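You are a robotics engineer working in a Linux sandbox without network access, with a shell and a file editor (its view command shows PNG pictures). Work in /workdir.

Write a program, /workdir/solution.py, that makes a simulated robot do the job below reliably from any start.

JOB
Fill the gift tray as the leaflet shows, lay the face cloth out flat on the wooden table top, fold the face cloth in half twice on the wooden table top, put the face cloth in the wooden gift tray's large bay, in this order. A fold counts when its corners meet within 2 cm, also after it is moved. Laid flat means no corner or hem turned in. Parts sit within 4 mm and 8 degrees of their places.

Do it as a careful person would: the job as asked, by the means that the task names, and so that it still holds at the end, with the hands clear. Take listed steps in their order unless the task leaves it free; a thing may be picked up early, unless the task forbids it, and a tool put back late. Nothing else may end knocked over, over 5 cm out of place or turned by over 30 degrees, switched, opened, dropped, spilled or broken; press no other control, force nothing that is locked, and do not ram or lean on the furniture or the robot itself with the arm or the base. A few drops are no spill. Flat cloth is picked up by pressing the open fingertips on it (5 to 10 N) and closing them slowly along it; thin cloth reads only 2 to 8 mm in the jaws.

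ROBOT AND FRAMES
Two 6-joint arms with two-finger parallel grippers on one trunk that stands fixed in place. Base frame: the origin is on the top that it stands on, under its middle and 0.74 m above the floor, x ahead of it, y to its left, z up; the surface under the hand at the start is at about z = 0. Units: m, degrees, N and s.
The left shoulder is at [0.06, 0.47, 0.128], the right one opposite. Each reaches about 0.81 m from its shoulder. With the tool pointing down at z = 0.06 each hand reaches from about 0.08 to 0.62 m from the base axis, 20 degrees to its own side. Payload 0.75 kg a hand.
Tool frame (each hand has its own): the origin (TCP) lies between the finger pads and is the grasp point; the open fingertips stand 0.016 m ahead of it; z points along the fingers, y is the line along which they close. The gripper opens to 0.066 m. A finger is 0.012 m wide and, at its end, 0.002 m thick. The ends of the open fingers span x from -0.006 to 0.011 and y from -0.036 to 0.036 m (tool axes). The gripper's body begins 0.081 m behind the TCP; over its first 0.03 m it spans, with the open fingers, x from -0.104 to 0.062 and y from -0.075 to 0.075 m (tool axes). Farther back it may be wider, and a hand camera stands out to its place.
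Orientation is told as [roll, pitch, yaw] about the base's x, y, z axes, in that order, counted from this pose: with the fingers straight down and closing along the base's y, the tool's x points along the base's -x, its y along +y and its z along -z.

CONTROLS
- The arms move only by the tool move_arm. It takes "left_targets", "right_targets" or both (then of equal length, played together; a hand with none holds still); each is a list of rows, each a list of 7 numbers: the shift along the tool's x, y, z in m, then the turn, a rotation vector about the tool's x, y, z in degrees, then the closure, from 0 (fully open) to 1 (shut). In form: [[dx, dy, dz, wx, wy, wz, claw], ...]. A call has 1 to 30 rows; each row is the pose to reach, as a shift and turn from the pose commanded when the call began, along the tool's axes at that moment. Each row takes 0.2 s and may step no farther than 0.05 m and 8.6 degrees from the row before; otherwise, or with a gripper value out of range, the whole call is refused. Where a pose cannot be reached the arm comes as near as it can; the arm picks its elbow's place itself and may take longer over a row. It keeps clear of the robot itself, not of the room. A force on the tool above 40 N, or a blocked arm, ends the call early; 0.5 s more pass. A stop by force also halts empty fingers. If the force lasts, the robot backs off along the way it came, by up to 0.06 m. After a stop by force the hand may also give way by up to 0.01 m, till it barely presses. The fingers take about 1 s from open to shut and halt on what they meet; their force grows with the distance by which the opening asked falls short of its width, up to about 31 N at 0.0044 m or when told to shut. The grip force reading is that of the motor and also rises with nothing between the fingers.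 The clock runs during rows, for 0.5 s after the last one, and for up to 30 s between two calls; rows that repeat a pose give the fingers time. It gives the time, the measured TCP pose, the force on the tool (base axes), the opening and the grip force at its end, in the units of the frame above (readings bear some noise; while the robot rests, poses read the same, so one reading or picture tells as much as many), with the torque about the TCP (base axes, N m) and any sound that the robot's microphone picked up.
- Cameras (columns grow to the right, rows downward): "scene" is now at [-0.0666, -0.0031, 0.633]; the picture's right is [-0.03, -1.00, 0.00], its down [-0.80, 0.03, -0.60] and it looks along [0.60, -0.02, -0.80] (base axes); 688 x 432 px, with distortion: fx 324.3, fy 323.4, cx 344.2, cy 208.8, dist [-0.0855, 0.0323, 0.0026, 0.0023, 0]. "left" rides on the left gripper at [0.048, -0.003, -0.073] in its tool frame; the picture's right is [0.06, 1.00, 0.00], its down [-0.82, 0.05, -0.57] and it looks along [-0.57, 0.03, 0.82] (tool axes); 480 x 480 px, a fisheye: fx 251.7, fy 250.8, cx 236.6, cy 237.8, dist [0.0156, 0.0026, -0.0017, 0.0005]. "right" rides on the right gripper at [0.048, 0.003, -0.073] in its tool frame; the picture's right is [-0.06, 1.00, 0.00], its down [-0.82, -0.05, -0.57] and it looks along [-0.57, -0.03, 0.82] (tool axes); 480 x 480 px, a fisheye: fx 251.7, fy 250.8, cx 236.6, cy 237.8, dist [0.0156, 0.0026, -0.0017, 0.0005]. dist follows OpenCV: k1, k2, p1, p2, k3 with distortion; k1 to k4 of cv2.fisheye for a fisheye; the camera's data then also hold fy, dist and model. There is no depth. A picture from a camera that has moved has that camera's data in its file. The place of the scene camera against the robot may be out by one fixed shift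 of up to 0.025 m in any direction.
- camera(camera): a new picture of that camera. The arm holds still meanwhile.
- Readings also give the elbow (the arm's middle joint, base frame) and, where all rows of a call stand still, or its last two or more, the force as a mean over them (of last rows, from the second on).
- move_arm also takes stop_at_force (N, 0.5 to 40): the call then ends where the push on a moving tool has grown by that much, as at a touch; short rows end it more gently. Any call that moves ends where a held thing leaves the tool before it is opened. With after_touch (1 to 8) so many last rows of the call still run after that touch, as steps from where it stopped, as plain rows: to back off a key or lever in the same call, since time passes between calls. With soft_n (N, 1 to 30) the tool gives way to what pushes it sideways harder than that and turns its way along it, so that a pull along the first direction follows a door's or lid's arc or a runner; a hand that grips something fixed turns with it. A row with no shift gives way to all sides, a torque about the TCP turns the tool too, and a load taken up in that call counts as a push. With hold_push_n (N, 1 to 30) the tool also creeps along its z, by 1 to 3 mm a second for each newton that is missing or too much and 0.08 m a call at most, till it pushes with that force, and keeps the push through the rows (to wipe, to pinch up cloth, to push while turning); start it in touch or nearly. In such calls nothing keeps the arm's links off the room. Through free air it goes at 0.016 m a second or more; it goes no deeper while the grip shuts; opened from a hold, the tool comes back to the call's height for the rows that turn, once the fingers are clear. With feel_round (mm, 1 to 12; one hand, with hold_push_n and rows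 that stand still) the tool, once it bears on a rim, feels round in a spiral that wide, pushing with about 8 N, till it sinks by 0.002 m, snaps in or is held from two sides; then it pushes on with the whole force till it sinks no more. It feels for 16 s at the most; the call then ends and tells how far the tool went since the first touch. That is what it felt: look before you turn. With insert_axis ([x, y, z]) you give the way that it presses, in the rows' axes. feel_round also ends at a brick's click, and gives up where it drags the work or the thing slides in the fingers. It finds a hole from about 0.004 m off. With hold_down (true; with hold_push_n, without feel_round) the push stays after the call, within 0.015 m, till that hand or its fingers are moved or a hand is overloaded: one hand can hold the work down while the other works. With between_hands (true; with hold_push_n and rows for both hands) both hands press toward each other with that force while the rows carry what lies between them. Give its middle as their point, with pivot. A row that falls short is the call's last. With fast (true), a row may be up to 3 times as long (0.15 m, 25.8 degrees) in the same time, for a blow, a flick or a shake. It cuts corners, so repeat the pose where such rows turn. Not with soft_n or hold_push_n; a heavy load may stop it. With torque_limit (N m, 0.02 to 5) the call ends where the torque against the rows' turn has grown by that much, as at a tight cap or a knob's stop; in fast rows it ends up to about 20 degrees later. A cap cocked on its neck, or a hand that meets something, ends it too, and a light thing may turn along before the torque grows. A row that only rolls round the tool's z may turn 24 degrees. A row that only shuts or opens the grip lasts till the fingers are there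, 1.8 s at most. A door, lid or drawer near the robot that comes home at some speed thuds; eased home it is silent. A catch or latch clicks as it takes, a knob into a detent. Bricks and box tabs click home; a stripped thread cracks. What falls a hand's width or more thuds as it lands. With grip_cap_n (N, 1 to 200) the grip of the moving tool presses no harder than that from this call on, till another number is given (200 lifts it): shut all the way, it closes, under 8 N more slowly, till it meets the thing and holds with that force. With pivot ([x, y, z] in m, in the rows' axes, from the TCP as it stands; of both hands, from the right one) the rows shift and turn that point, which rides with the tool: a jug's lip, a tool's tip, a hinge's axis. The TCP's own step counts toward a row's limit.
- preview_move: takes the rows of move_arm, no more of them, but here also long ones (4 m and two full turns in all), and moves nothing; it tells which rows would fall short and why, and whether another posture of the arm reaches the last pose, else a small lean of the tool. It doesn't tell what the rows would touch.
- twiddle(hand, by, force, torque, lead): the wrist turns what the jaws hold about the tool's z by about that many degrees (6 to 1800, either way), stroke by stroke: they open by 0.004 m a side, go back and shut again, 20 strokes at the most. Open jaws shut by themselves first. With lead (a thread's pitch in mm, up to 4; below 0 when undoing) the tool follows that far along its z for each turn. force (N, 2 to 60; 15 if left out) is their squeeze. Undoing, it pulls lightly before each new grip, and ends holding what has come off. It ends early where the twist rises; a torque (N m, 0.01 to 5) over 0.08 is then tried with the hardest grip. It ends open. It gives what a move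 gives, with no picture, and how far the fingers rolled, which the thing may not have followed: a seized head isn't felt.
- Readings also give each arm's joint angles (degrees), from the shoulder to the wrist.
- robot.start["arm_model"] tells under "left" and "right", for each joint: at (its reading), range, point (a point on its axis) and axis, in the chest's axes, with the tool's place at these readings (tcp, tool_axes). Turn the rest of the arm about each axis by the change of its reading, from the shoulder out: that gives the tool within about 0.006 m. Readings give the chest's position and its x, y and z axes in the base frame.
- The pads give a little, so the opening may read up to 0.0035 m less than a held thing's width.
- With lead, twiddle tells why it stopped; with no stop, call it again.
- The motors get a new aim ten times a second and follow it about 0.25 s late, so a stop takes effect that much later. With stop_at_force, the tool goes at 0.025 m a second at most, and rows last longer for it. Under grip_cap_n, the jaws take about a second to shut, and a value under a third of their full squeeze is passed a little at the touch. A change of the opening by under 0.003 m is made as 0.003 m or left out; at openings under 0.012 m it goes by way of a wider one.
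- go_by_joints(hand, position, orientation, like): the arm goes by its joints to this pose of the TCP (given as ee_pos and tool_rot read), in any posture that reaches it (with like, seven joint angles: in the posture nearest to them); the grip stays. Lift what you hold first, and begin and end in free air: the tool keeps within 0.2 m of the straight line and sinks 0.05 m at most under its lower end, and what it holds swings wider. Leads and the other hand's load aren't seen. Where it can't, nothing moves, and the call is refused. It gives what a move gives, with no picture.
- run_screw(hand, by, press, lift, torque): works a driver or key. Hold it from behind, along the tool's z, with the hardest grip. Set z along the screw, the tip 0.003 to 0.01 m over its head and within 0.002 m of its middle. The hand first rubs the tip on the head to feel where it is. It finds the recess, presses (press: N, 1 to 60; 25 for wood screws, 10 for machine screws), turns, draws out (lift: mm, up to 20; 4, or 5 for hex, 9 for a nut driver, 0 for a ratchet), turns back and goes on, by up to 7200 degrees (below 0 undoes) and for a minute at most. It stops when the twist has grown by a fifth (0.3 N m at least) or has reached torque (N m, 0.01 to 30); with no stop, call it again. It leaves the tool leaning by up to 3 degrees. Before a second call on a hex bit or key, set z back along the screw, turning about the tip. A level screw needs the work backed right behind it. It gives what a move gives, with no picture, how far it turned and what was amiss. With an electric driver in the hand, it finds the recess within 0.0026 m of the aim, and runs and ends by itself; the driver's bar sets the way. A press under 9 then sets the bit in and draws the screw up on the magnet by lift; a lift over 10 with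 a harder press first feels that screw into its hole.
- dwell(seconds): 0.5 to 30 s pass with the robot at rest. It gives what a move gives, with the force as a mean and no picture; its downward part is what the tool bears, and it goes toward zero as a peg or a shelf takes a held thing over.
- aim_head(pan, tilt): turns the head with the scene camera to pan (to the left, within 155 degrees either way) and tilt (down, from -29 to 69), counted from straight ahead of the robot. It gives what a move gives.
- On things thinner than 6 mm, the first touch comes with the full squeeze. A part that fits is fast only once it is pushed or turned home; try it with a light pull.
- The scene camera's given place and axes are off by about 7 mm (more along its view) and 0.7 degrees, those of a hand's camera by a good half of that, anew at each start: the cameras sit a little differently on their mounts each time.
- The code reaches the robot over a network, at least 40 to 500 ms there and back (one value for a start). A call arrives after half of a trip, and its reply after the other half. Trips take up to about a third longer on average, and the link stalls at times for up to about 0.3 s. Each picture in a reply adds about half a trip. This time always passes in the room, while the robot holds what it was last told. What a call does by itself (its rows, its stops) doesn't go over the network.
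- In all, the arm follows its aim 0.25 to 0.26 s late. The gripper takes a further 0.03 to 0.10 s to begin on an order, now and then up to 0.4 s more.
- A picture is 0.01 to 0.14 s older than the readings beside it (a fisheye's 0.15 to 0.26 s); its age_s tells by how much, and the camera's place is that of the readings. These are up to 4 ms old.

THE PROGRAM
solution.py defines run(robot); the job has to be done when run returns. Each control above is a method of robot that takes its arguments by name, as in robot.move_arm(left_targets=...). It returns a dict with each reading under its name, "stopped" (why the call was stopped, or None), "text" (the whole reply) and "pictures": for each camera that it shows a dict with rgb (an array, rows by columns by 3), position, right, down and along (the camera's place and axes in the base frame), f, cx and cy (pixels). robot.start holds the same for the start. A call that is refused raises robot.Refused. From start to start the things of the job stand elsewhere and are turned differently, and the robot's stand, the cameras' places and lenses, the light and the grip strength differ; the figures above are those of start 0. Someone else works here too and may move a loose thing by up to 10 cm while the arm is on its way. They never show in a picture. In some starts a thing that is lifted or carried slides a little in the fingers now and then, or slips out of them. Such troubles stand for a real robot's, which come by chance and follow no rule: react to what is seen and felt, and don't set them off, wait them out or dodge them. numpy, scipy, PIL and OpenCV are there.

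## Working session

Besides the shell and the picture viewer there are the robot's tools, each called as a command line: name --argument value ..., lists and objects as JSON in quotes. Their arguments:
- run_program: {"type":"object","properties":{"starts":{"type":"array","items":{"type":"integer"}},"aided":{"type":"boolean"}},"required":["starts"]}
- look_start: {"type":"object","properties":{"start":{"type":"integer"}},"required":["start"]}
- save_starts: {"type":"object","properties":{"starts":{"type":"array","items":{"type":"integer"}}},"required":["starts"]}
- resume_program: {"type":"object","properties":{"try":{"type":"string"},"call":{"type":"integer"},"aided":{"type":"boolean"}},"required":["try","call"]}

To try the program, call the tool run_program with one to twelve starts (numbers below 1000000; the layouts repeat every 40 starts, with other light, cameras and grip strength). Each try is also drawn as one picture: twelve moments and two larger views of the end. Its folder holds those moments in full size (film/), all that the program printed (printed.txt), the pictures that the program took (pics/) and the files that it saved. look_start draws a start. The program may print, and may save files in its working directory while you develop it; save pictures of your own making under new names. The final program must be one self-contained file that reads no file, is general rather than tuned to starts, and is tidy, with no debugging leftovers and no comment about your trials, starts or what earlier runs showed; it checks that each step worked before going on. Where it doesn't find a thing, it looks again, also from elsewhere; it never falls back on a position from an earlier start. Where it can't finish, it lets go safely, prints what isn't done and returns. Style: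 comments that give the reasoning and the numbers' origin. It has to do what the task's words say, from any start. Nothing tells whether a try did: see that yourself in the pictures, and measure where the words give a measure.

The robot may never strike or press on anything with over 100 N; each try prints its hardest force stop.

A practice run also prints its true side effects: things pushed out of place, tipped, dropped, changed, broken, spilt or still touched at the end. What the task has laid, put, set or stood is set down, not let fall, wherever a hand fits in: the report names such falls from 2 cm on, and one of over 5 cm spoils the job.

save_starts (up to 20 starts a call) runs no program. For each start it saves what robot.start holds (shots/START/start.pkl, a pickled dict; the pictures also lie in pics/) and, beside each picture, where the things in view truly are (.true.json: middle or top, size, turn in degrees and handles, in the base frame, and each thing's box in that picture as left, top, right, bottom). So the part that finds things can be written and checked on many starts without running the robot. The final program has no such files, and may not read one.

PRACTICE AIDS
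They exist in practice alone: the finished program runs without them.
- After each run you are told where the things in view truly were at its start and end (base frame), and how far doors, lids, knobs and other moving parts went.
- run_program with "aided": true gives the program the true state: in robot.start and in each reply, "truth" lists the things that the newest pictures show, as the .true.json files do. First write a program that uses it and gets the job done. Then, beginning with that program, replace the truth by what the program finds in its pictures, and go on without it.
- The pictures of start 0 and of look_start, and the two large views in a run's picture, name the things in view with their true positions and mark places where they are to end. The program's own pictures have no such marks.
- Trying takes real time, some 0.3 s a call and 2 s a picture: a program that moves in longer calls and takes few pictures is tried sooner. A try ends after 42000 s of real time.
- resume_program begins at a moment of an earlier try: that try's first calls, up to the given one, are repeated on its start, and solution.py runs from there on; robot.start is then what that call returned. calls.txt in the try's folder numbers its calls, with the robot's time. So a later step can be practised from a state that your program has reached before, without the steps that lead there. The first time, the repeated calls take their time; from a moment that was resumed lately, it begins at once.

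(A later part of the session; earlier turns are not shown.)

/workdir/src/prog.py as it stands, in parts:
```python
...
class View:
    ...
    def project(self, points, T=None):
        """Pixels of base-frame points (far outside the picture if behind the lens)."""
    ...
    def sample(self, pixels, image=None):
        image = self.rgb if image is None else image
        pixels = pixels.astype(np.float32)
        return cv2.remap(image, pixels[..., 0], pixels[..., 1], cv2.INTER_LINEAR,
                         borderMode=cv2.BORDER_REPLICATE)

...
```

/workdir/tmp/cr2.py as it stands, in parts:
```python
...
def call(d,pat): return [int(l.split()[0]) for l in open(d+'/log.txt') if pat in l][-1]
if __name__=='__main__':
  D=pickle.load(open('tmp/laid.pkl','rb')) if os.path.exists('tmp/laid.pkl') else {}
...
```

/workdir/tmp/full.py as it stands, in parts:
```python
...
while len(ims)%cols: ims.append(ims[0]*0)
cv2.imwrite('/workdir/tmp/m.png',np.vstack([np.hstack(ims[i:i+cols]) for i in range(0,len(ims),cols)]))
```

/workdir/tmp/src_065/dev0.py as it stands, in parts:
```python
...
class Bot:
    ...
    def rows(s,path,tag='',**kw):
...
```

```bash
cd /workdir && cat src/g_outline.py src/i_run.py src/dbgtools.py build.py tmp/main_drop.py
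```

```text
from f_parts import *
# ----------------------------------------------------------------------------
# Seeing the cloth: its outline on the table, its corners and edges.
# ----------------------------------------------------------------------------
SIDE = 0.300        # of the square cloth
LAYER = 0.006       # height that each layer adds


def line_through(points):
    """Middle, direction (first point to last) and largest deviation of the best line."""
    middle = points.mean(0)
    direction = np.linalg.svd(points - middle, full_matrices=False)[2][0]
    direction = direction * np.sign(direction @ (points[-1] - points[0]) + 1e-12)
    return middle, direction, np.abs((points - middle) @ left_of(direction)).max()


def left_of(v):
    return vec(-v[1], v[0])


def crossing(first, second):
    (a, u, _), (b, v, _) = first, second
    return a + u * ((b - a) @ left_of(v)) / (u @ left_of(v) + 1e-12)


class Corner:
    """A convex corner.  Going round counter-clockwise, one edge comes in and one goes out."""

    def __init__(self, coming, going):
        self.xy = crossing(coming, going)
        self.edges = going[1], -coming[1]               # both pointing away from it
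        self.inward = unit(going[1] - coming[1])
        self.angle = wrap(heading(self.edges[1]) - heading(self.edges[0]))
        self.rough = coming[2] + going[2]

    def inside(self, depth):
        return self.xy + depth * self.inward


class Outline:
    """The cloth's footprint as one picture shows it, for cloth between the heights z0 and z1.

    Only the part within `reach` of `around`, along x and y, is traced.
    """
    STEP = 0.002

    def __init__(self, view, z0=0.0, z1=LAYER, around=(0.3, 0.0), reach=0.8):
        count, labels, stats, _ = cv2.connectedComponentsWithStats(
            cv2.morphologyEx(view.mask(is_purple), cv2.MORPH_OPEN, np.ones((3, 3))))
        if count < 2 or stats[1:, 4].max() < 300:
            raise Trouble('the face cloth is not in sight')
        patch = (labels == 1 + stats[1:, 4].argmax()).astype(np.uint8)
        # Blue over green is +0.28 on the cloth and -0.17 on wood, in sun or shade; the edge lies half way.
        green, blue = view.rgb[..., 1], view.rgb[..., 2]
        purple = np.where(cv2.dilate(patch, np.ones((5, 5))), (blue - green) / (blue + green + 20) - 0.05, -0.2)
        pixels = np.stack(np.meshgrid(*map(np.arange, patch.shape[::-1])), -1)
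        dark = cv2.blur(view.rgb.max(-1), (5, 5)) < 62
        hidden = cv2.dilate(((dark & (patch == 0)) | ~view.shows(pixels, 2)).astype(np.uint8), np.ones((9, 9)))
        # The silhouette is the footprint smeared along the line of sight; what the views
        # of it on the lowest and the highest level have in common is the footprint.
        spots = view.on_level(pixels[patch > 0][::7], z0)[:, :2]
        origin, end = np.clip([spots.min(0) - 0.02, spots.max(0) + 0.02], vec(*around) - reach, vec(*around) + reach)
        if min(end - origin) < 0.02:
            raise Trouble('the face cloth is not where it was')
        grid = origin + 0.001 * np.stack(np.meshgrid(*map(np.arange, (end - origin) / 0.001)), -1)
        levels = [view.project(np.dstack([grid, np.full(grid.shape[:2], z)])) for z in (z0, z1)]
        inside = np.min([view.sample(level, purple.astype(np.float32)) for level in levels], 0) > 0
        contours = cv2.findContours(inside.astype(np.uint8), cv2.RETR_EXTERNAL, cv2.CHAIN_APPROX_NONE)[0]
        if not contours:
            raise Trouble('the face cloth is not in sight')
        contour = max(contours, key=cv2.contourArea)
        self.area = cv2.contourArea(contour) * 1e-6
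        ring = contour[::int(np.sign(cv2.contourArea(contour, True))) or 1, 0]
        ring = origin + 0.001 * np.mean([np.roll(ring, k, 0) for k in range(-2, 3)], 0)
        run = np.r_[0, np.cumsum(np.linalg.norm(np.diff(ring, axis=0), axis=1))]
        self.points = np.column_stack([np.interp(np.arange(0, run[-1], self.STEP), run, c) for c in ring.T])
        seen = view.project(np.column_stack([self.points, np.full(len(self.points), (z0 + z1) / 2)]))
        # It isn't the cloth's own edge where a finger or a border cuts it off.
        self.clear = (view.sample(seen[None], hidden)[0] == 0) & (np.abs(self.points - around).max(1) < reach - 0.003)
        self.view, self.top, self.middle = view, z1, self.points.mean(0)
        self.corners = self.find_corners()

    def stretch(self, start, near, far):
        """The line through the outline between two distances from point `start`; None if it is hidden."""
        ks = (start + np.arange(round(near / self.STEP), round(far / self.STEP) + 1)) % len(self.points)
        return line_through(self.points[ks[self.clear[ks]]]) if self.clear[ks].mean() > 0.6 else None

    def find_corners(self):
        """Corners of about a right angle, judged by the edges from 8 to 50 mm away."""
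        before, after = (np.roll(self.points, k, 0) - self.points for k in (12, -12))
        bend = np.sum(unit(before) * unit(after), 1)
        corners = []
        for i in np.flatnonzero((bend > -0.5) & (bend >= np.max([np.roll(bend, k) for k in range(-12, 13)], 0))):
            coming, going = self.stretch(i, -0.05, -0.008), self.stretch(i, 0.008, 0.05)
            if coming and going:
                corner = Corner(coming, going)
                if 60 < corner.angle < 115 and np.linalg.norm(corner.xy - self.points[i]) < 0.012:
                    corners.append(corner)
        return corners

    def rectangle(self, depth, width, within):
        """Its corners, counter-clockwise from the near left one, if it is a rectangle of about that size."""
        box = cv2.boxPoints(cv2.minAreaRect(self.points.astype(np.float32)))
        count = len(self.points)
        marks = sorted(np.linalg.norm(self.points - corner, axis=1).argmin() for corner in box)
        spans = [np.arange(a + 4, b - 3) % count for a, b in zip(marks, marks[1:] + [marks[0] + count])]
        if min(map(len, spans)) < 10:
            return None
        lines = [line_through(self.points[span]) for span in spans]
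        corners = np.array([crossing(lines[i - 1], lines[i]) for i in range(4)])
        corners = np.roll(corners, -(corners @ (-1, 1)).argmax(), 0)
        sides = np.linalg.norm(np.roll(corners, -1, 0) - corners, axis=1)
        log('  rectangle', mm(sides), 'stray', mm([line[2] for line in lines]), mm(corners[0]), '%.0f' % heading(corners[0] - corners[1]))  #dbg
        fits = np.abs(sides - (width, depth) * 2).max() < within and max(line[2] for line in lines) < within
        return corners if fits else None

    def corner_near(self, xy, within=0.03):
        near = [c for c in self.corners if np.linalg.norm(c.xy - xy) < within]
        return min(near, key=lambda c: np.linalg.norm(c.xy - xy), default=None)

    def deviation(self, a, b):
        """How far the outline strays at most from the straight edge between two points."""
        way = a + np.linspace(0.05, 0.95, 30)[:, None] * (b - a)
        return np.linalg.norm(way[:, None] - self.points, axis=2).min(1).max()

    def extent(self, origin, direction, within):
        """How far the outline reaches from `origin` along `direction`, in a strip of half-width `within`."""
        along, across = (self.points - origin) @ direction, (self.points - origin) @ left_of(direction)
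        strip = (np.abs(across) < within) & (along > 0)
        if (strip & self.clear).sum() < within / self.STEP:
            raise Trouble("the face cloth's edge is hidden")
        return np.median(along[strip & self.clear])

    def is_rolled(self, corners):
        """Whether a hem lies rolled back on top of the folded cloth, whose corners are given.

        A roll's flank changes the brightness by a sixth or more within 6 mm, smooth cloth by a twenty-fifth.
        """
        u, v = np.meshgrid(np.linspace(0.2, 0.8, 90), np.linspace(0.1, 0.7, 90))
        grid = corners[0] + u[..., None] * (corners[1] - corners[0]) + v[..., None] * (corners[3] - corners[0])
        light = np.log(self.view.sample(self.view.project(np.dstack([grid, np.full(u.shape, self.top)]))).sum(-1) + 1)
        light = cv2.GaussianBlur(light, (0, 0), 1.5, sigmaY=4)
        log('  rolled %.2f' % np.median(np.abs(light[:, 6:] - light[:, :-6]).max(1)))  #dbg
        return np.median(np.abs(light[:, 6:] - light[:, :-6]).max(1)) > 0.09
from h_cloth import *
# ----------------------------------------------------------------------------
# The job
# ----------------------------------------------------------------------------
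def run(robot):
    body = Body(robot)
    to_do = ['fill the gift tray', 'spread the face cloth, fold it twice and put it in the large bay']
    try:
        filler = Filler(body, calibrate(body))
        checkpoint('cal', body, filler.tray)  #dbg
        filler.fill()
        checkpoint('filled', body, filler)  #dbg
        to_do = to_do[1:]
        Folder(body, filler).fold_and_stow()
        to_do = ['put a part back that has left its place in the gift tray']
        filler.fill()       # moves nothing if the last look into the tray has found all in place
        print('The gift tray is filled, with the folded face cloth in its large bay.')
    except (Trouble, robot.Refused) as trouble:
        print('Not done: %s.  Reason: %s.' % ('; '.join(to_do), trouble))
        log('GAVE UP', trouble)  #dbg
    try:
        body.set_free()
        park(body, *body.arms)
    except (Trouble, robot.Refused) as trouble:
        print('The hands could not be taken clear: %s.' % trouble)
    body.look(); rel('end'); final_parts()  #dbg
"""Development only: logging and overlays."""
import time, pickle
_f=None; _t0=time.time(); KEPT=[]; STATE={'calls':0,'time':0,'truth':{}}
def log(*a):
    global _f
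    if _f is None: _f=open('log.txt','w')
    print('%3d %5.1f'%(STATE['calls'],STATE['time']),*a,file=_f,flush=True)
def mm(v): return '['+' '.join('%.1f'%(1000*x) for x in v)+']'
def mmdeg(d): return mm(d[:3])+'('+' '.join('%.1f'%x for x in d[3:])+')'
def keep(view,scene,tag,fitted=(0,),marks=()):
    im=np.clip(view.rgb,0,255).astype(np.uint8)[:,:,::-1].copy(); k=2
    im=cv2.resize(im,None,fx=k,fy=k,interpolation=cv2.INTER_CUBIC)
    pt=lambda a:tuple(int(round(((q+.5)*k-.5)*16)) for q in a)
    for w in (fitted if scene else ()):
        P,n,f,wt=find_edges(view,[scene[w]]+scene[:w]+scene[w+1:],2); u=view.project(apply(scene[w][1],P))
        for a,b in zip(u,f):
            g=np.linalg.norm(a-b); cv2.circle(im,pt(a),20,(0,0,255) if np.isnan(g) else (0,255,0) if g<1 else (0,255,255),-1,cv2.LINE_AA,4)
    for i,P in enumerate(marks):
        for a in view.project(np.atleast_2d(P)): cv2.circle(im,pt(a),36,[(0,255,0),(0,0,255),(255,255,0),(0,255,255)][i%4],-1,cv2.LINE_AA,4)
    if view.fisheye: im=cv2.rotate(im,cv2.ROTATE_180)
    KEPT.append(tag); cv2.imwrite('k%03d_%s.jpg'%(STATE['calls'],tag.replace(' ','')),im,[1,88])
class Spy:
    def __init__(s,robot):
        s._r=robot; s.start=robot.start; s.Refused=robot.Refused; s._see(robot.start)
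        s._f=None if isinstance(robot,Replay) else open('rec.pkl','wb'); s._rec('start',{},robot.start)
    def _rec(s,n,k,r):
        if s._f: pickle.dump((n,k,dict(r)),s._f); s._f.flush()
    def _see(s,r):
        STATE['time']=r.get('time',STATE['time']); STATE['reply']=r
        for t in r.get('truth') or []: STATE['truth'][t['name']]=t
    def __getattr__(s,n):
        f=getattr(s._r,n)
        def g(**k):
            r=f(**k); STATE['calls']+=1; s._see(r); s._rec(n,k,r); return r
        return g
def checkpoint(name,*objs):
    body=objs[0]; r=body.robot; body.robot=None; pickle.dump((STATE['calls'],objs),open('cp_%s.pkl'%name,'wb')); body.robot=r; log('CHECKPOINT',name)
def restore(robot,path):
    n,objs=pickle.load(open('/workdir/runs/'+path,'rb')); objs[0].robot=Spy(robot); STATE['calls']=n; return objs
def truth(name):
    return STATE['truth'].get(name)
def records(run):
    import glob
    f=open(sorted(glob.glob('/workdir/runs/%s*/rec.pkl'%run))[-1],'rb'); out=[]
    while True:
        try: out.append(pickle.load(f))
        except EOFError: return out
class Replay:
    Refused=KeyError
    def __init__(s,run,skip=0): s.r=records(run); s.i=skip; s.start=s.r[skip][2]
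    def __getattr__(s,n):
        def g(**k):
            s.i+=1; m,_,r=s.r[s.i]; assert m==n,(s.i,m,n); return r
        return g
def keep_outline(view,o,tag,z=0.003,marks=()):
    """the picture rectified to the table, seen from above (x up, y left)"""
    m=o.middle; n=260; k=0.001
    g=np.stack(np.meshgrid(np.arange(-n,n),np.arange(-n,n)),-1); P=np.dstack([m[0]-g[...,1]*k,m[1]-g[...,0]*k,np.full(g.shape[:2],z)])
    im=np.clip(view.sample(view.project(P)),0,255).astype(np.uint8)[:,:,::-1].copy()
    pt=lambda p:(int(round(n-(p[1]-m[1])/k)),int(round(n-(p[0]-m[0])/k)))
    for p,c in zip(o.points[::2],o.clear[::2]): cv2.circle(im,pt(p),0,(0,255,0) if c else (0,0,255),-1)
    for c in o.corners: cv2.line(im,pt(c.xy),pt(c.inside(.02)),(0,255,255),1); cv2.putText(im,'%.0f/%.1f'%(c.angle,c.rough*1000),pt(c.inside(.03)),0,.4,(255,255,255),1)
    for i,p in enumerate(marks): cv2.circle(im,pt(p),2,[(0,255,0),(0,0,255),(255,255,0),(0,255,255)][i%4],-1)
    cv2.imwrite('k%03d_%s.jpg'%(STATE['calls'],tag.replace(' ','')),im,[1,90])
def true_corners():
    t=truth('face cloth'); return None if t is None else np.array(t['own_corners'])
def note_cloth(tag,view,o):
    C=true_corners(); keep_outline(view,o,tag,marks=[] if C is None else C)
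    if C is not None:
        near=[(int(np.linalg.norm(C[:,:2]-c.xy,axis=1).argmin()),c) for c in o.corners]
        log('  see',tag,'area %.4f'%o.area,' '.join('c%d%s'%(i,mm(c.xy-C[i,:2])) for i,c in near),'| true',(C*1000).round().astype(int).tolist(),truth('face cloth').get('lies_open'))
def note_head(body,tag):
    v=body.look()
    try: note_cloth(tag,v,Outline(v))
    except Trouble: pass
def rel(tag):
    C=true_corners()
    if C is None: return
    D=max(np.linalg.norm(a[:2]-b[:2]) for a in C for b in C); t=truth('face cloth')
    log('REL',tag,((C-C[3])*1000).round().astype(int)[:3].tolist(),mm(C[3]),'max %.0f'%(D*1000),'top',t['top_z'],t.get('lies_open'))
def variant():
    import os
    return int(os.getcwd().split('start')[-1].split('/')[0]) if 'start' in os.getcwd() else 0
def final_parts():
    t=truth('wooden gift tray')
    if t is None: return
    T=flat_pose(t['centre'],0,t['yaw']); o=''
    for n,s in (('slatted soap dish',OBLONG_POCKET),('blossom bath soap',OBLONG_POCKET),('hand balm tin',ROUND_POCKET)):
        p=truth(n); d=apply(np.linalg.inv(T),np.array(p['centre']))-at(s,0); o+=' %s %s y%.0f t%.0f'%(n.split()[-1],mm(d).replace('.0',''),wrap(p['yaw']-t['yaw'],180),p['tilt'])
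    log('PARTS',o)
"""python3 build.py dev [main.py] | final : joins src/[a-z]_*.py into solution.py"""
import sys,glob,re
mode=sys.argv[1]; out=[]
files=sorted(glob.glob('/workdir/src/[a-z]_*.py'))
for f in files:
    lines=[l for l in open(f).read().split('\n') if not re.match(r'from [a-z]_\w+ import \*',l)]
    if mode=='final': lines=[l for l in lines if not l.rstrip().endswith('#dbg')]
    out.append('\n'.join(lines).strip('\n'))
if mode=='dev':
    out.append(open('/workdir/src/dbgtools.py').read())
    open('/workdir/src/prog.py','w').write('\n\n\n'.join(out)+'\n')
    main=open(sys.argv[2]).read() if len(sys.argv)>2 else 'import prog\ndef run(robot):\n    prog.run(Spy(robot))\n'
    open('/workdir/solution.py','w').write("import sys; sys.path.insert(0,'/workdir/src'); sys.dont_write_bytecode=True\nfrom prog import *\n"+main)
else: open('/workdir/solution.py','w').write('\n\n\n'.join(out)+'\n')
NAMES=('slatted soap dish','blossom bath soap','hand balm tin')
def run(robot):
    body=Body(Spy(robot)); tray=calibrate(body); f=Filler(body,tray); v=variant(); rng=np.random.default_rng(v); arm=body.left
    f.survey(); cases=[]; forced=v>=30
    for i,(part,name) in enumerate(zip(f.parts,NAMES)):
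      try:
        if part.pose is None: continue
        origin=part.pose.copy()
        for k in range(6):
            if part.pose is None: log('LOST'); break
            held=f.pick(part)
            if held is None: log('PICK FAILED'); f.survey(); continue
            if (i<v%3 and not forced) or k==5: f.put(part,held); break
            goal=f.place_of(part,pose(np.zeros(3),down(0,LEAN))@held); u=rng.uniform(0.1,0.9)
            P=goal.copy(); P[:3,3]=at(origin[:2,3]+u*(goal-origin)[:2,3],CARRY_HEIGHT+0.01*(i>0))
            T=P@np.linalg.inv(held)
            if forced: T=nudged(T,np.r_[0,0,0.03+0.02*rng.random(),rng.choice([-50,50]),0,0])
            if not arm.reaches(T): T=P@np.linalg.inv(held)
            f.travel(T,T[2,3],step=0.025); body.grip([arm],FULL_OPENING); part.pose=None; f.survey()
            t=truth(name); log('DROP',part.name,'forced' if forced else '%.1f'%u,t['centre'],t['yaw'],t['tilt'],'found',part.pose is not None)
            if t['tilt']>15:
                views=[body.look()]; s=np.array(t['centre'][:2])+rng.normal(0,0.008,2)
                for yaw in (-120,0,120):
                    xy=s-0.06*toward(yaw); xy[0]=min(xy[0],0.5); T=pose(at(xy,0.115),down(yaw))
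                    if arm.reaches(T): f.travel(T,0.115); views.append(body.look(arm))
                cases.append(dict(i=i,views=views,truth=dict(t),others=f.others(part),fingers=arm.fingers(np.eye(4)),drop=P[:2,3])); pickle.dump(cases,open('cases.pkl','wb'))
                if t['tilt']>22 or part.pose is None: park(body,arm); break
      except (Trouble,robot.Refused) as e: log('TROUBLE',e); body.set_free()
```

```bash
cd /workdir && cat src/h_cloth.py
```

```text
from g_outline import *
# ----------------------------------------------------------------------------
# The cloth: spread, folded toward the robot, folded from right to left, laid in the bay.
# ----------------------------------------------------------------------------
LOOSE, FLAT, HALVED, QUARTERED, STOWED, FINISHED = range(6)
WORK_Y = -0.06              # middle line of the spread cloth: both hands reach all that they must from there
STAGE = vec(0.26, 0.04)     # where a corner is dragged to, within reach of both hands
PINCH_PUSH, PINCH_FORCE = 7, 14     # the full squeeze would leave lasting tucks; under 12 N the jaws stall
HEM_FORCE, HEM_OPENING = 10, 0.04
CORNER_OPENING = 0.048       # a narrower span of this stiff cloth doesn't buckle
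HOVER = 0.07                # the fingertips' height for a look from the hand
# Round the second fold the outer layer's way is longer by pi times the layers' spacing, some 22 mm.
# Shifting the first fold's upper layer by half of that shares it out between the two ends.
STAGGER = 0.009
OVER = 0.036
LANDING = ((0.15, 0.155), (0.14, 0.12), (0.078, 0.09), (0.031, 0.05), (0.008, 0.026), (0, 0.018))


def facing(yaw):
    """Tool axes for hands that face each other on one hem.  They lean apart, or their bodies would touch."""
    return down(yaw, 12, yaw)


def holds_cloth(arm):
    return 0.002 < arm.width < 0.025        # one pinched layer reads 4 to 6 mm, two read 8 to 13


class Folder:
    def __init__(self, body, filler):
        self.body, self.filler = body, filler
        self.left, self.right = body.arms
        self.sides = {self.left: 1, self.right: -1}
        self.stage, self.sweeps = LOOSE, 0

    # ---- seeing ----

    def overview(self, layers=1):
        park(self.body, *self.body.arms)
        view = self.body.look()
        outline = Outline(view, 0, layers * LAYER)
        note_cloth('over', view, outline)  #dbg
        return outline

    def close_up(self, arm, around, layers=1, floor=0.0, reach=0.11):
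        view = self.body.look(arm)
        outline = Outline(view, floor, floor + layers * LAYER, around, reach)
        note_cloth(arm.side, view, outline)  #dbg
        return outline

    def corner_from(self, arm, xy, layers=1, floor=0.0):
        """The corner near xy as the hand itself sees it: its own errors then drop out of its moves."""
        corner = self.close_up(arm, xy, layers, floor).corner_near(xy)
        if corner is None:
            raise Trouble("the face cloth's corner is not where it was")
        log('corner', arm.side, mm(corner.xy), 'from guess', mm(corner.xy - xy), '%.0f %.1f' % (corner.angle, 1000 * corner.rough))  #dbg
        return corner

    # ---- gripping ----

    def hover(self, spots, opening):
        """Brings the fingertips over their spots, {arm: (xy, tool axes)}."""
        self.body.move({arm: [(tips_at(xy, z, R), opening) for z in (0.10, HOVER)] for arm, (xy, R) in spots.items()})

    def press(self, spots, height, push):
        """Presses the fingertips on their spots, where the cloth is that high.  Gives where they came down."""
        def lower(*heights, **options):
            self.body.move({arm: [(tips_at(xy, z, R), None) for z in heights] for arm, (xy, R) in spots.items()},
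                           **options)

        lower(0.05, height + 0.014)
        self.body.settle(list(spots), 0.002, 4)
        lower(height - 0.002, step=0.006, touching=True)
        self.body.grip(spots, None, 5, hold_push_n=push)
        for arm, (xy, _) in spots.items(): log('landed', arm.side, mm(tips_of(arm.pose) - at(xy, 0)), STATE['reply'][arm.side + '_force'])  #dbg
        return {arm: tips_of(arm.pose)[:2] for arm in spots}

    def pinch(self, arms, push=PINCH_PUSH, force=PINCH_FORCE):
        """Shuts the pressed fingers slowly and lifts what they have got off the table."""
        if self.body.grip(arms, 0, 5, hold_push_n=push, grip_cap_n=force):
            self.body.grip(arms, 0, hold_push_n=push)       # the buckling cloth can pass for a slip
        for arm in arms: log('pinched', arm.side, 'w %.4f' % arm.width, mm(tips_of(arm.pose)), STATE['reply'][arm.side + '_finger_force'])  #dbg
        self.body.lift(arms, 0.012)

    def carry(self, paths, step=0.025, touching=False):
        """Moves the hands that hold the cloth through their poses, {arm: [pose, ...]}."""
        goals = {arm: [(T, None) for T in path] for arm, path in paths.items()}
        if not all(map(holds_cloth, paths)) or self.body.move(goals, step, touching=touching):
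            raise Trouble('the face cloth was not held')

    def take_hem(self, ends, across):
        """Both hands pinch the hem between two corners, {arm: xy}; the cloth lies toward `across` of it.

        The outer finger comes down just beside the hem.  The inner one doesn't slip on the cloth, so its
        spot is what the jaws hold.  Gives that spot from each corner: along the hem to the left, and across.
        """
        def axes():
            along = unit(ends[self.left] - ends[self.right])
            return np.array([along, left_of(along) * np.sign(left_of(along) @ across)])

        def spots():
            return {arm: (ends[arm] + (-0.022 * side, 0.014) @ axes(), facing(heading(-side * axes()[0])))
                    for arm, side in self.sides.items()}

        self.hover(spots(), HEM_OPENING)
        ends = {arm: self.corner_from(arm, xy).xy for arm, xy in ends.items()}
        landed = self.press(spots(), LAYER, PINCH_PUSH)
        held = {arm: axes() @ (landed[arm] - ends[arm]) + (0, arm.width / 2) for arm in ends}
        self.pinch(list(ends), force=HEM_FORCE)
        return held

    # ---- spreading ----

    def set_down(self, ends, opening, shift=(0, 0)):
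        """Lays what is pinched on the table, {arm: xy}, and undoes the pinch in touch, which irons
        its crease out.  The hands may shift meanwhile, so that a hem's inner finger stays at rest."""
        poses = {arm: tips_at(xy, 0.003, arm.aim[:3, :3]) for arm, xy in ends.items()}
        self.carry({arm: [T] for arm, T in poses.items()}, 0.008, touching=True)
        self.body.move({arm: [(pose(at(shift, 0)) @ T, opening)] for arm, T in poses.items()}, rows=6, touching=True)
        self.body.lift(ends, 0.04)

    def drag(self, corner):
        """Draws the cloth by a corner to where both hands reach it.  The pinch goes across the
        diagonal, since that also throws small flaps open."""
        arm, yaw = self.right, heading(corner.inward)
        self.hover({arm: (corner.inside(0.038), down(yaw))}, CORNER_OPENING)
        corner = self.corner_from(arm, corner.xy)
        start = self.press({arm: (corner.inside(0.038), down(yaw))}, LAYER, PINCH_PUSH)[arm]
        self.pinch([arm])
        self.carry({arm: [tips_at(xy, z, down(yaw)) for xy, z in ((start, 0.03), (STAGE, 0.03), (STAGE, 0.016))]})
        self.set_down({arm: STAGE}, CORNER_OPENING)

    def spread(self, first, second):
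        """Lifts the cloth by the hem between two corners till it hangs, and lays it down toward the robot."""
        held = self.take_hem({self.left: first.xy, self.right: second.xy}, first.inward + second.inward)
        half = (SIDE + held[self.left][0] - held[self.right][0]) / 2 - 0.003

        def both(*way):     # x, z and lean of the fingertips; the lean lets the arms reach high enough
            return {arm: [tips_at((x, WORK_Y + side * half), z,
                                  down(-90 * side, lean, -45 * side) if lean else facing(-90 * side))
                          for x, z, lean in way] for arm, side in self.sides.items()}

        self.carry(both((0.27, 0.06, 0), (0.40, 0.315, 40), (0.49, 0.315, 45)))
        self.carry(both((0.48, 0.275, 45), (0.40, 0.24, 40)))
        self.carry(both((0.255, 0.07, 20), (0.185, 0.016, 0)))
        self.set_down({arm: (0.175, WORK_Y + side * half) for arm, side in self.sides.items()},
                      HEM_OPENING, (-HEM_OPENING / 2, 0))

    def free_edges(self, outline):
        """Pairs of corners that have one whole edge of the cloth between them, counter-clockwise."""
        return [(a, b) for a in outline.corners for b in outline.corners
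                if 0.8 < np.linalg.norm(b.xy - a.xy) / SIDE < 1.08
                and min(a.edges[0] @ unit(b.xy - a.xy), b.edges[1] @ unit(a.xy - b.xy)) > 0.9
                and outline.deviation(a.xy, b.xy) < 0.03]

    def can_take(self, arm, corner):
        return all(arm.reaches(tips_at(corner.inside(0.035), z, down(heading(corner.inward)))) for z in (0, 0.10))

    def flatten(self):
        """One step toward a flat cloth.  True if it lies flat already."""
        outline = self.overview()
        edges = sorted(self.free_edges(outline), key=lambda e: -unit(e[1].xy - e[0].xy) @ (0, -1))
        log('flatten', len(outline.corners), len(edges), '%.4f' % outline.area, mm([np.linalg.norm(a.xy - b.xy) for a, b in edges]))  #dbg
        lengths = [np.linalg.norm(a.xy - b.xy) for a, b in edges]
        if len(edges) == 4 and min(lengths) > 0.93 * max(lengths):     # a tucked corner shortens an edge by more
            return True
        edges = [(a, b) for a, b in edges if (b.xy - a.xy)[1] < -0.1
                 and self.can_take(self.left, a) and self.can_take(self.right, b)]
        corners = [c for c in outline.corners if self.can_take(self.right, c) and c.inward @ (STAGE - c.xy) < 0.08]
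        if edges:
            self.spread(*edges[0])
        elif corners:
            self.drag(min(corners, key=lambda c: c.inward @ (STAGE - c.xy)))
        return False

    def bring(self, corners, goal, ahead, layers):
        """Slides the cloth under the pressed fingertips, till its middle is at the goal and it faces ahead."""
        middle, skew = corners.mean(0), heading(corners[0] + corners[3] - corners[1] - corners[2]) - 90
        arm = self.right if self.right.reaches(tips_at(middle, 0.10, down(0))) else self.left
        self.hover({arm: (middle, down(skew))}, FULL_OPENING)
        self.press({arm: (middle, down(skew))}, layers * LAYER, 4)
        self.body.go(arm, tips_at(goal, tips_of(arm.aim)[2], down(heading(ahead))), step=0.015, touching=True)
        self.body.lift([arm], 0.05)

    # ---- folding ----

    def swing(self, starts, ends, stations):
        """Carries the held edge over an arc; stations are (share of the way, the fingertips' height)."""
        self.carry({arm: [tips_at(starts[arm] + u * (ends[arm] - starts[arm]), z, arm.aim[:3, :3]) for u, z in stations]
                    for arm in starts})

    def unroll(self, arms, onward, opening):
        """Opens the jaws on a finished fold.  The inner finger keeps its place, lest it drag the layers."""
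        self.body.move({arm: [(pose(at(onward * (opening - arm.width) / 2, 0)) @ arm.aim, opening)] for arm in arms},
                       rows=6, touching=True)
        if len(arms) == 1 and variant() % 2:  #dbg
            log('NOTE presweep'); self.body.go(arms[0], *[pose(at(onward * d, z)) @ arms[0].aim for d, z in ((0, 0.012), (0.025, 0.014))], step=0.01)  #dbg
        self.body.move({arm: [(pose(UP * 0.06) @ arm.aim, None)] for arm in arms}, 0.02)

    def fold_first(self, corners):
        """Both hands bring the far edge onto the near one."""
        near, far = ({self.left: corners[i], self.right: corners[j]} for i, j in ((0, 1), (3, 2)))
        back = unit(corners[0] - corners[3])
        held = self.take_hem(far, back)

        def ends():
            along = unit(near[self.left] - near[self.right])
            return {arm: near[arm] + (held[arm][0] + STAGGER) * along - (held[arm][1] - 0.0025 * side) * left_of(along)
                    for arm, side in self.sides.items()}

        starts = {arm: tips_of(arm.aim)[:2] for arm in far}
        self.swing(starts, ends(), ((0.05, 0.03), (0.25, 0.08), (0.5, 0.095), (0.7, 0.08)))
        near = {arm: self.corner_from(arm, xy).xy for arm, xy in near.items()}      # the lifting may have drawn them along
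        self.swing(starts, ends(), ((1, 0.028), (1, 0.012)))
        self.body.settle(self.body.arms, 0.0015, 3)
        for arm in near: log('fold1 held', mm(held[arm]), 'end err', mm(tips_of(arm.pose) - at(ends()[arm], 0.012)))  #dbg
        self.body.look(self.left); self.body.look(self.right); self.body.look(); rel('laid1')  #dbg
        self.unroll(self.body.arms, back, 0.046)

    def fold_second(self, corners):
        """The right hand brings the middle of the right end, both layers, onto the left end."""
        arm, opening, middle = self.right, 0.048, 0.072
        along = unit(corners[0] - corners[1])
        ahead = -left_of(along)

        def end_seen(corner, outward):
            """The point of an end that lies `middle` ahead of its open corner."""
            outline = self.close_up(arm, corner + middle * ahead, 2, reach=0.13)
            inner = corner + 0.022 * (ahead - outward)
            inner += (middle - outline.extent(inner, -ahead, 0.012)) * ahead - 0.015 * outward
            log('  end', mm(inner + outline.extent(inner, outward, 0.015) * outward))  #dbg
            return inner + outline.extent(inner, outward, 0.015) * outward

        R = down(heading(ahead))
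        self.hover({arm: (corners[1] + middle * ahead + 0.022 * along, R)}, opening)
        right_end = end_seen(corners[1], -along)
        landed = self.press({arm: (right_end + 0.022 * along, R)}, 2 * LAYER, PINCH_PUSH)[arm]
        held = landed - right_end + (arm.width / 2 + 0.012) * along - 0.003 * ahead
        held -= 2 * (held @ along) * along      # mirrored by the fold
        self.pinch([arm])
        left_corner = corners[0] - 0.01 * along      # the pinch draws the cloth along
        self.swing({arm: landed}, {arm: left_corner + middle * ahead + held}, ((0.05, 0.03), (0.25, 0.08), (0.55, 0.09)))
        end = end_seen(left_corner, along) + held
        self.swing({arm: landed}, {arm: end}, ((0.75, 0.072), (1, 0.038), (1, 0.02)))
        self.body.settle([arm], 0.0015, 3)
        log('fold2 held', mm(held), 'end', mm(end), 'end err', mm(tips_of(arm.pose) - at(end, 0.02)))  #dbg
        self.body.look(arm); self.body.look(); rel('laid2')  #dbg
        self.unroll([arm], along, FULL_OPENING)

    def needs_sweep(self, outline, corners):
        return self.sweeps < 3 and outline.is_rolled(corners)       # what three sweeps don't shift is a shadow

    def sweep(self, corners, floor=0.0):
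        """Strokes a rolled-back hem to the left with the shut fingers, just above the flat layers."""
        along = unit(corners[0] - corners[1])
        ahead = -left_of(along)
        way = [tips_at(corners[0] + 0.04 * ahead - short * along, floor + z, down(heading(ahead)))
               for short, z in ((0.11, 0.09), (0.11, 0.033), (0.005, 0.033), (0.005, 0.09))]
        self.body.go(self.left, *way[:2], opening=0.004, step=0.03)
        self.body.settle([self.left], 0.002, 3)
        self.body.go(self.left, *way[2:], step=0.012, touching=True)
        self.sweeps += 1

    # ---- into the tray ----

    def bay(self):
        """The middle of the large bay, and the way across it that leads ahead."""
        tray = self.filler.tray
        return apply(tray, at(LARGE_BAY, 0))[:2], tray[:2, 1] * np.sign(tray[0, 1])

    def stow(self, corners):
        """The left hand pinches the far edge, where the layers hang together, and lays the stack in the bay."""
        arm, aside = self.left, 0.022

        def way(xy, ahead, *stations):
            """Poses by how far back of xy and how high the fingertips are.  The hand is rolled, so that
            the outer finger is on the table when the inner one is on the stack."""
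            return [tips_at(xy - back * ahead, z, down(heading(ahead) - 90, 14, heading(-ahead))) for back, z in stations]

        ahead = unit(corners[2] + corners[3] - corners[0] - corners[1])
        middle = corners.mean(0) + aside * left_of(ahead)
        self.hover({arm: (middle + 0.05 * ahead, down(heading(ahead) - 90))}, FULL_OPENING)
        start = middle + (self.close_up(arm, middle + 0.075 * ahead, 4).extent(middle, ahead, 0.04) - 0.026) * ahead
        self.press({arm: (start, way(start, ahead, (0, 0))[0][:3, :3])}, 0.009, PINCH_PUSH)
        self.pinch([arm])
        self.carry({arm: way(start, ahead, (0.01, 0.05), (0.06, 0.11), (0.10, 0.20))})
        for _ in range(2):      # the second look shows whether the tray has been moved meanwhile
            self.filler.seek_tray(self.body.look())
            bay, onward = self.bay()
            end = bay + OVER * onward + aside * left_of(onward)
            self.carry({arm: way(end, onward, (LANDING[0][0], 0.20))})
        rel('hang')  #dbg
        self.carry({arm: way(end, onward, *LANDING)}, 0.016, touching=True)
        log('  bay', mm(bay), 'tips', mm(tips_of(arm.pose)), 'w %.4f' % arm.width)  #dbg
        self.body.go(arm, *way(end, onward, (-0.008, 0.02)), opening=FULL_OPENING, rows=6, touching=True)
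        self.body.go(arm, pose(UP * 0.06) @ arm.aim, step=0.012)

    def in_bay(self, points, margin):
        """Which of the points lie within the large bay, widened by the margin."""
        local = apply(np.linalg.inv(levelled(self.filler.tray)), np.insert(points, 2, 0, -1))[..., :2]
        return (np.abs(local - LARGE_BAY) < vec(*BAY_SIZE) / 2 + margin).all(-1)

    def tidy(self):
        """One step toward a cloth that lies smooth and wholly inside the bay.  True if it does already."""
        outline = Outline(self.filler.inspect(), FLOOR + 3 * LAYER, FLOOR + 4 * LAYER)
        note_cloth('bay', outline.view, outline); rel('stowed'); checkpoint('stowed', self.body, self)  #dbg
        corners = outline.rectangle(SIDE / 2, SIDE / 2, 0.035)
        if corners is None:
            raise Trouble('the face cloth has come unfolded in the tray')
        if self.needs_sweep(outline, corners):
            log('NOTE sweep in bay')  #dbg
            self.sweep(corners, FLOOR)
        elif not self.in_bay(outline.points, 0.004).all():
            log('NOTE bring in bay')  #dbg
            self.bring(corners, *self.bay(), 5)
        else:
            return True
        return False

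    # ---- the whole ----

    def advance(self):
        """Looks at the cloth and takes the next step that it needs."""
        # Each step, with the cloth's size and layers before it and where its middle should be.
        steps = {FLAT: (self.fold_first, (SIDE, SIDE), 1, (0.295, WORK_Y)),
                 HALVED: (self.fold_second, (SIDE / 2, SIDE), 2, (0.23, WORK_Y)),
                 QUARTERED: (self.stow, (SIDE / 2, SIDE / 2), 4, (0.235, 0.0))}
        if self.stage not in steps:
            self.stage += self.flatten() if self.stage == LOOSE else self.tidy()
            return
        step, size, layers, place = steps[self.stage]
        outline = self.overview(layers)
        corners = outline.rectangle(*size, 0.025)
        rel('step%d' % (self.stage - 1)); checkpoint('step%d' % (self.stage - 1), self.body, self, corners)  #dbg
        if self.stage == QUARTERED and self.in_bay(outline.middle, 0):
            self.stage = STOWED
        elif corners is None:
            self.stage = LOOSE
        elif self.stage == QUARTERED and self.needs_sweep(outline, corners):
            log('NOTE sweep')  #dbg
            self.sweep(corners)
        elif np.linalg.norm(corners.mean(0) - place) > 0.03 or abs(heading(corners[0] - corners[1]) - 90) > 10:
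            log('NOTE bring', mm(corners.mean(0) - place))  #dbg
            self.bring(corners, place, toward(0), layers)
        else:
            step(corners)
            self.stage += 1

    def fold_and_stow(self):
        for _ in range(24):     # without any trouble it takes seven steps
            try:
                self.advance()
            except Trouble as trouble:
                print('Trying again, since', trouble)
                log('TROUBLE', trouble)  #dbg
                self.body.set_free()
            if self.stage == FINISHED:
                return
        raise Trouble('the face cloth is not ' + ('laid out flat', 'folded', 'folded twice', 'in the bay',
                                                 'lying neatly in the bay')[self.stage])
```

```bash
cd /workdir && cat > tmp/cases.py <<'EOF'
import sys,glob,pickle
sys.path.insert(0,'/workdir/src'); sys.dont_write_bytecode=True
from prog import *
def cases(pat='067'):
    out=[]
    for f in sorted(glob.glob('/workdir/runs/%s*/cases.pkl'%pat)):
        for c in pickle.load(open(f,'rb')):
            c['run']=f.split('/')[-2]; out.append(c)
    return out
def crop(view,P,r=0.06,n=160):
    c=view.project(np.array(P)); h=r*view.focal[0]/np.linalg.norm(np.array(P)-view.T[:3,3])
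    g=c+np.stack(np.meshgrid(*[np.linspace(-h,h,n)]*2),-1)*(-1 if view.fisheye else 1)
    return np.clip(view.sample(g),0,255).astype(np.uint8)[:,:,::-1].copy()
if __name__=='__main__':
    C=cases(); rows=[]
    for k,c in enumerate(C):
        t=c['truth']; print(k,c['run'],c['i'],len(c['views']),{a:b for a,b in t.items() if a in('centre','yaw','tilt')})
        ims=[crop(v,t['centre']) for v in c['views']]; ims+=[np.zeros_like(ims[0])]*(4-len(ims))
        cv2.putText(ims[0],'%d t%d'%(k,t['tilt']),(3,14),0,.5,(255,255,255),1); rows.append(np.hstack(ims))
    print(C[0]['truth'])
    if len(rows)%3: rows+=[np.zeros_like(rows[0])]*(3-len(rows)%3)
    n=len(rows)//3
    cv2.imwrite('/workdir/tmp/m.png',np.hstack([np.vstack(rows[i*n:(i+1)*n]) for i in range(3)]))
EOF
python3 tmp/cases.py
```

```text
0 067_start1 1 4 {'centre': [0.44, 0.41, 0.039], 'yaw': 90.0, 'tilt': 34}
1 067_start1 2 4 {'centre': [0.24, 0.331, 0.033], 'yaw': -133.0, 'tilt': 180}
2 067_start13 1 4 {'centre': [0.366, 0.394, 0.041], 'yaw': -90.0, 'tilt': 77}
3 067_start13 2 4 {'centre': [0.303, 0.286, 0.023], 'yaw': 2.0, 'tilt': 88}
4 067_start17 2 4 {'centre': [0.32, 0.283, 0.023], 'yaw': -179.0, 'tilt': 88}
5 067_start30 0 4 {'centre': [0.369, 0.422, 0.033], 'yaw': -114.0, 'tilt': 21}
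6 067_start30 2 4 {'centre': [0.367, 0.333, 0.029], 'yaw': 94.0, 'tilt': 88}
7 067_start31 0 4 {'centre': [0.366, 0.405, 0.041], 'yaw': -106.0, 'tilt': 29}
8 067_start31 1 4 {'centre': [0.461, 0.383, 0.021], 'yaw': -101.0, 'tilt': 180}
9 067_start31 2 4 {'centre': [0.34, 0.328, 0.029], 'yaw': -100.0, 'tilt': 88}
10 067_start32 0 4 {'centre': [0.368, 0.379, 0.128], 'yaw': -89.0, 'tilt': 50}
11 067_start32 1 4 {'centre': [0.473, 0.51, 0.021], 'yaw': 24.0, 'tilt': 180}
12 067_start32 2 4 {'centre': [0.343, 0.207, 0.023], 'yaw': -157.0, 'tilt': 88}
13 067_start33 1 4 {'centre': [0.5, 0.286, 0.021], 'yaw': 69.0, 'tilt': 180}
14 067_start33 2 4 {'centre': [0.329, 0.248, 0.029], 'yaw': 22.0, 'tilt': 88}
15 067_start4 1 4 {'centre': [0.438, 0.388, 0.04], 'yaw': -90.0, 'tilt': 37}
16 067_start4 2 4 {'centre': [0.363, 0.212, 0.017], 'yaw': -155.0, 'tilt': 180}
17 067_start5 2 4 {'centre': [0.24, 0.34, 0.033], 'yaw': -101.0, 'tilt': 180}
18 067_start6 0 4 {'centre': [0.4, 0.444, 0.037], 'yaw': -90.0, 'tilt': 28}
19 067_start6 2 4 {'centre': [0.356, 0.347, 0.029], 'yaw': 102.0, 'tilt': 88}
20 067_start8 2 4 {'centre': [0.405, 0.258, 0.057], 'yaw': 54.0, 'tilt': 69}
21 067_start9 1 4 {'centre': [0.371, 0.435, 0.019], 'yaw': 90.0, 'tilt': 180}
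22 067_start9 2 4 {'centre': [0.365, 0.397, 0.036], 'yaw': 173.0, 'tilt': 33}
{'name': 'blossom bath soap', 'centre': [0.44, 0.41, 0.039], 'size': [0.043, 0.071, 0.026], 'yaw': 90.0, 'tilt': 34, 'foot_top_z': [0.008, 0.069]}
```

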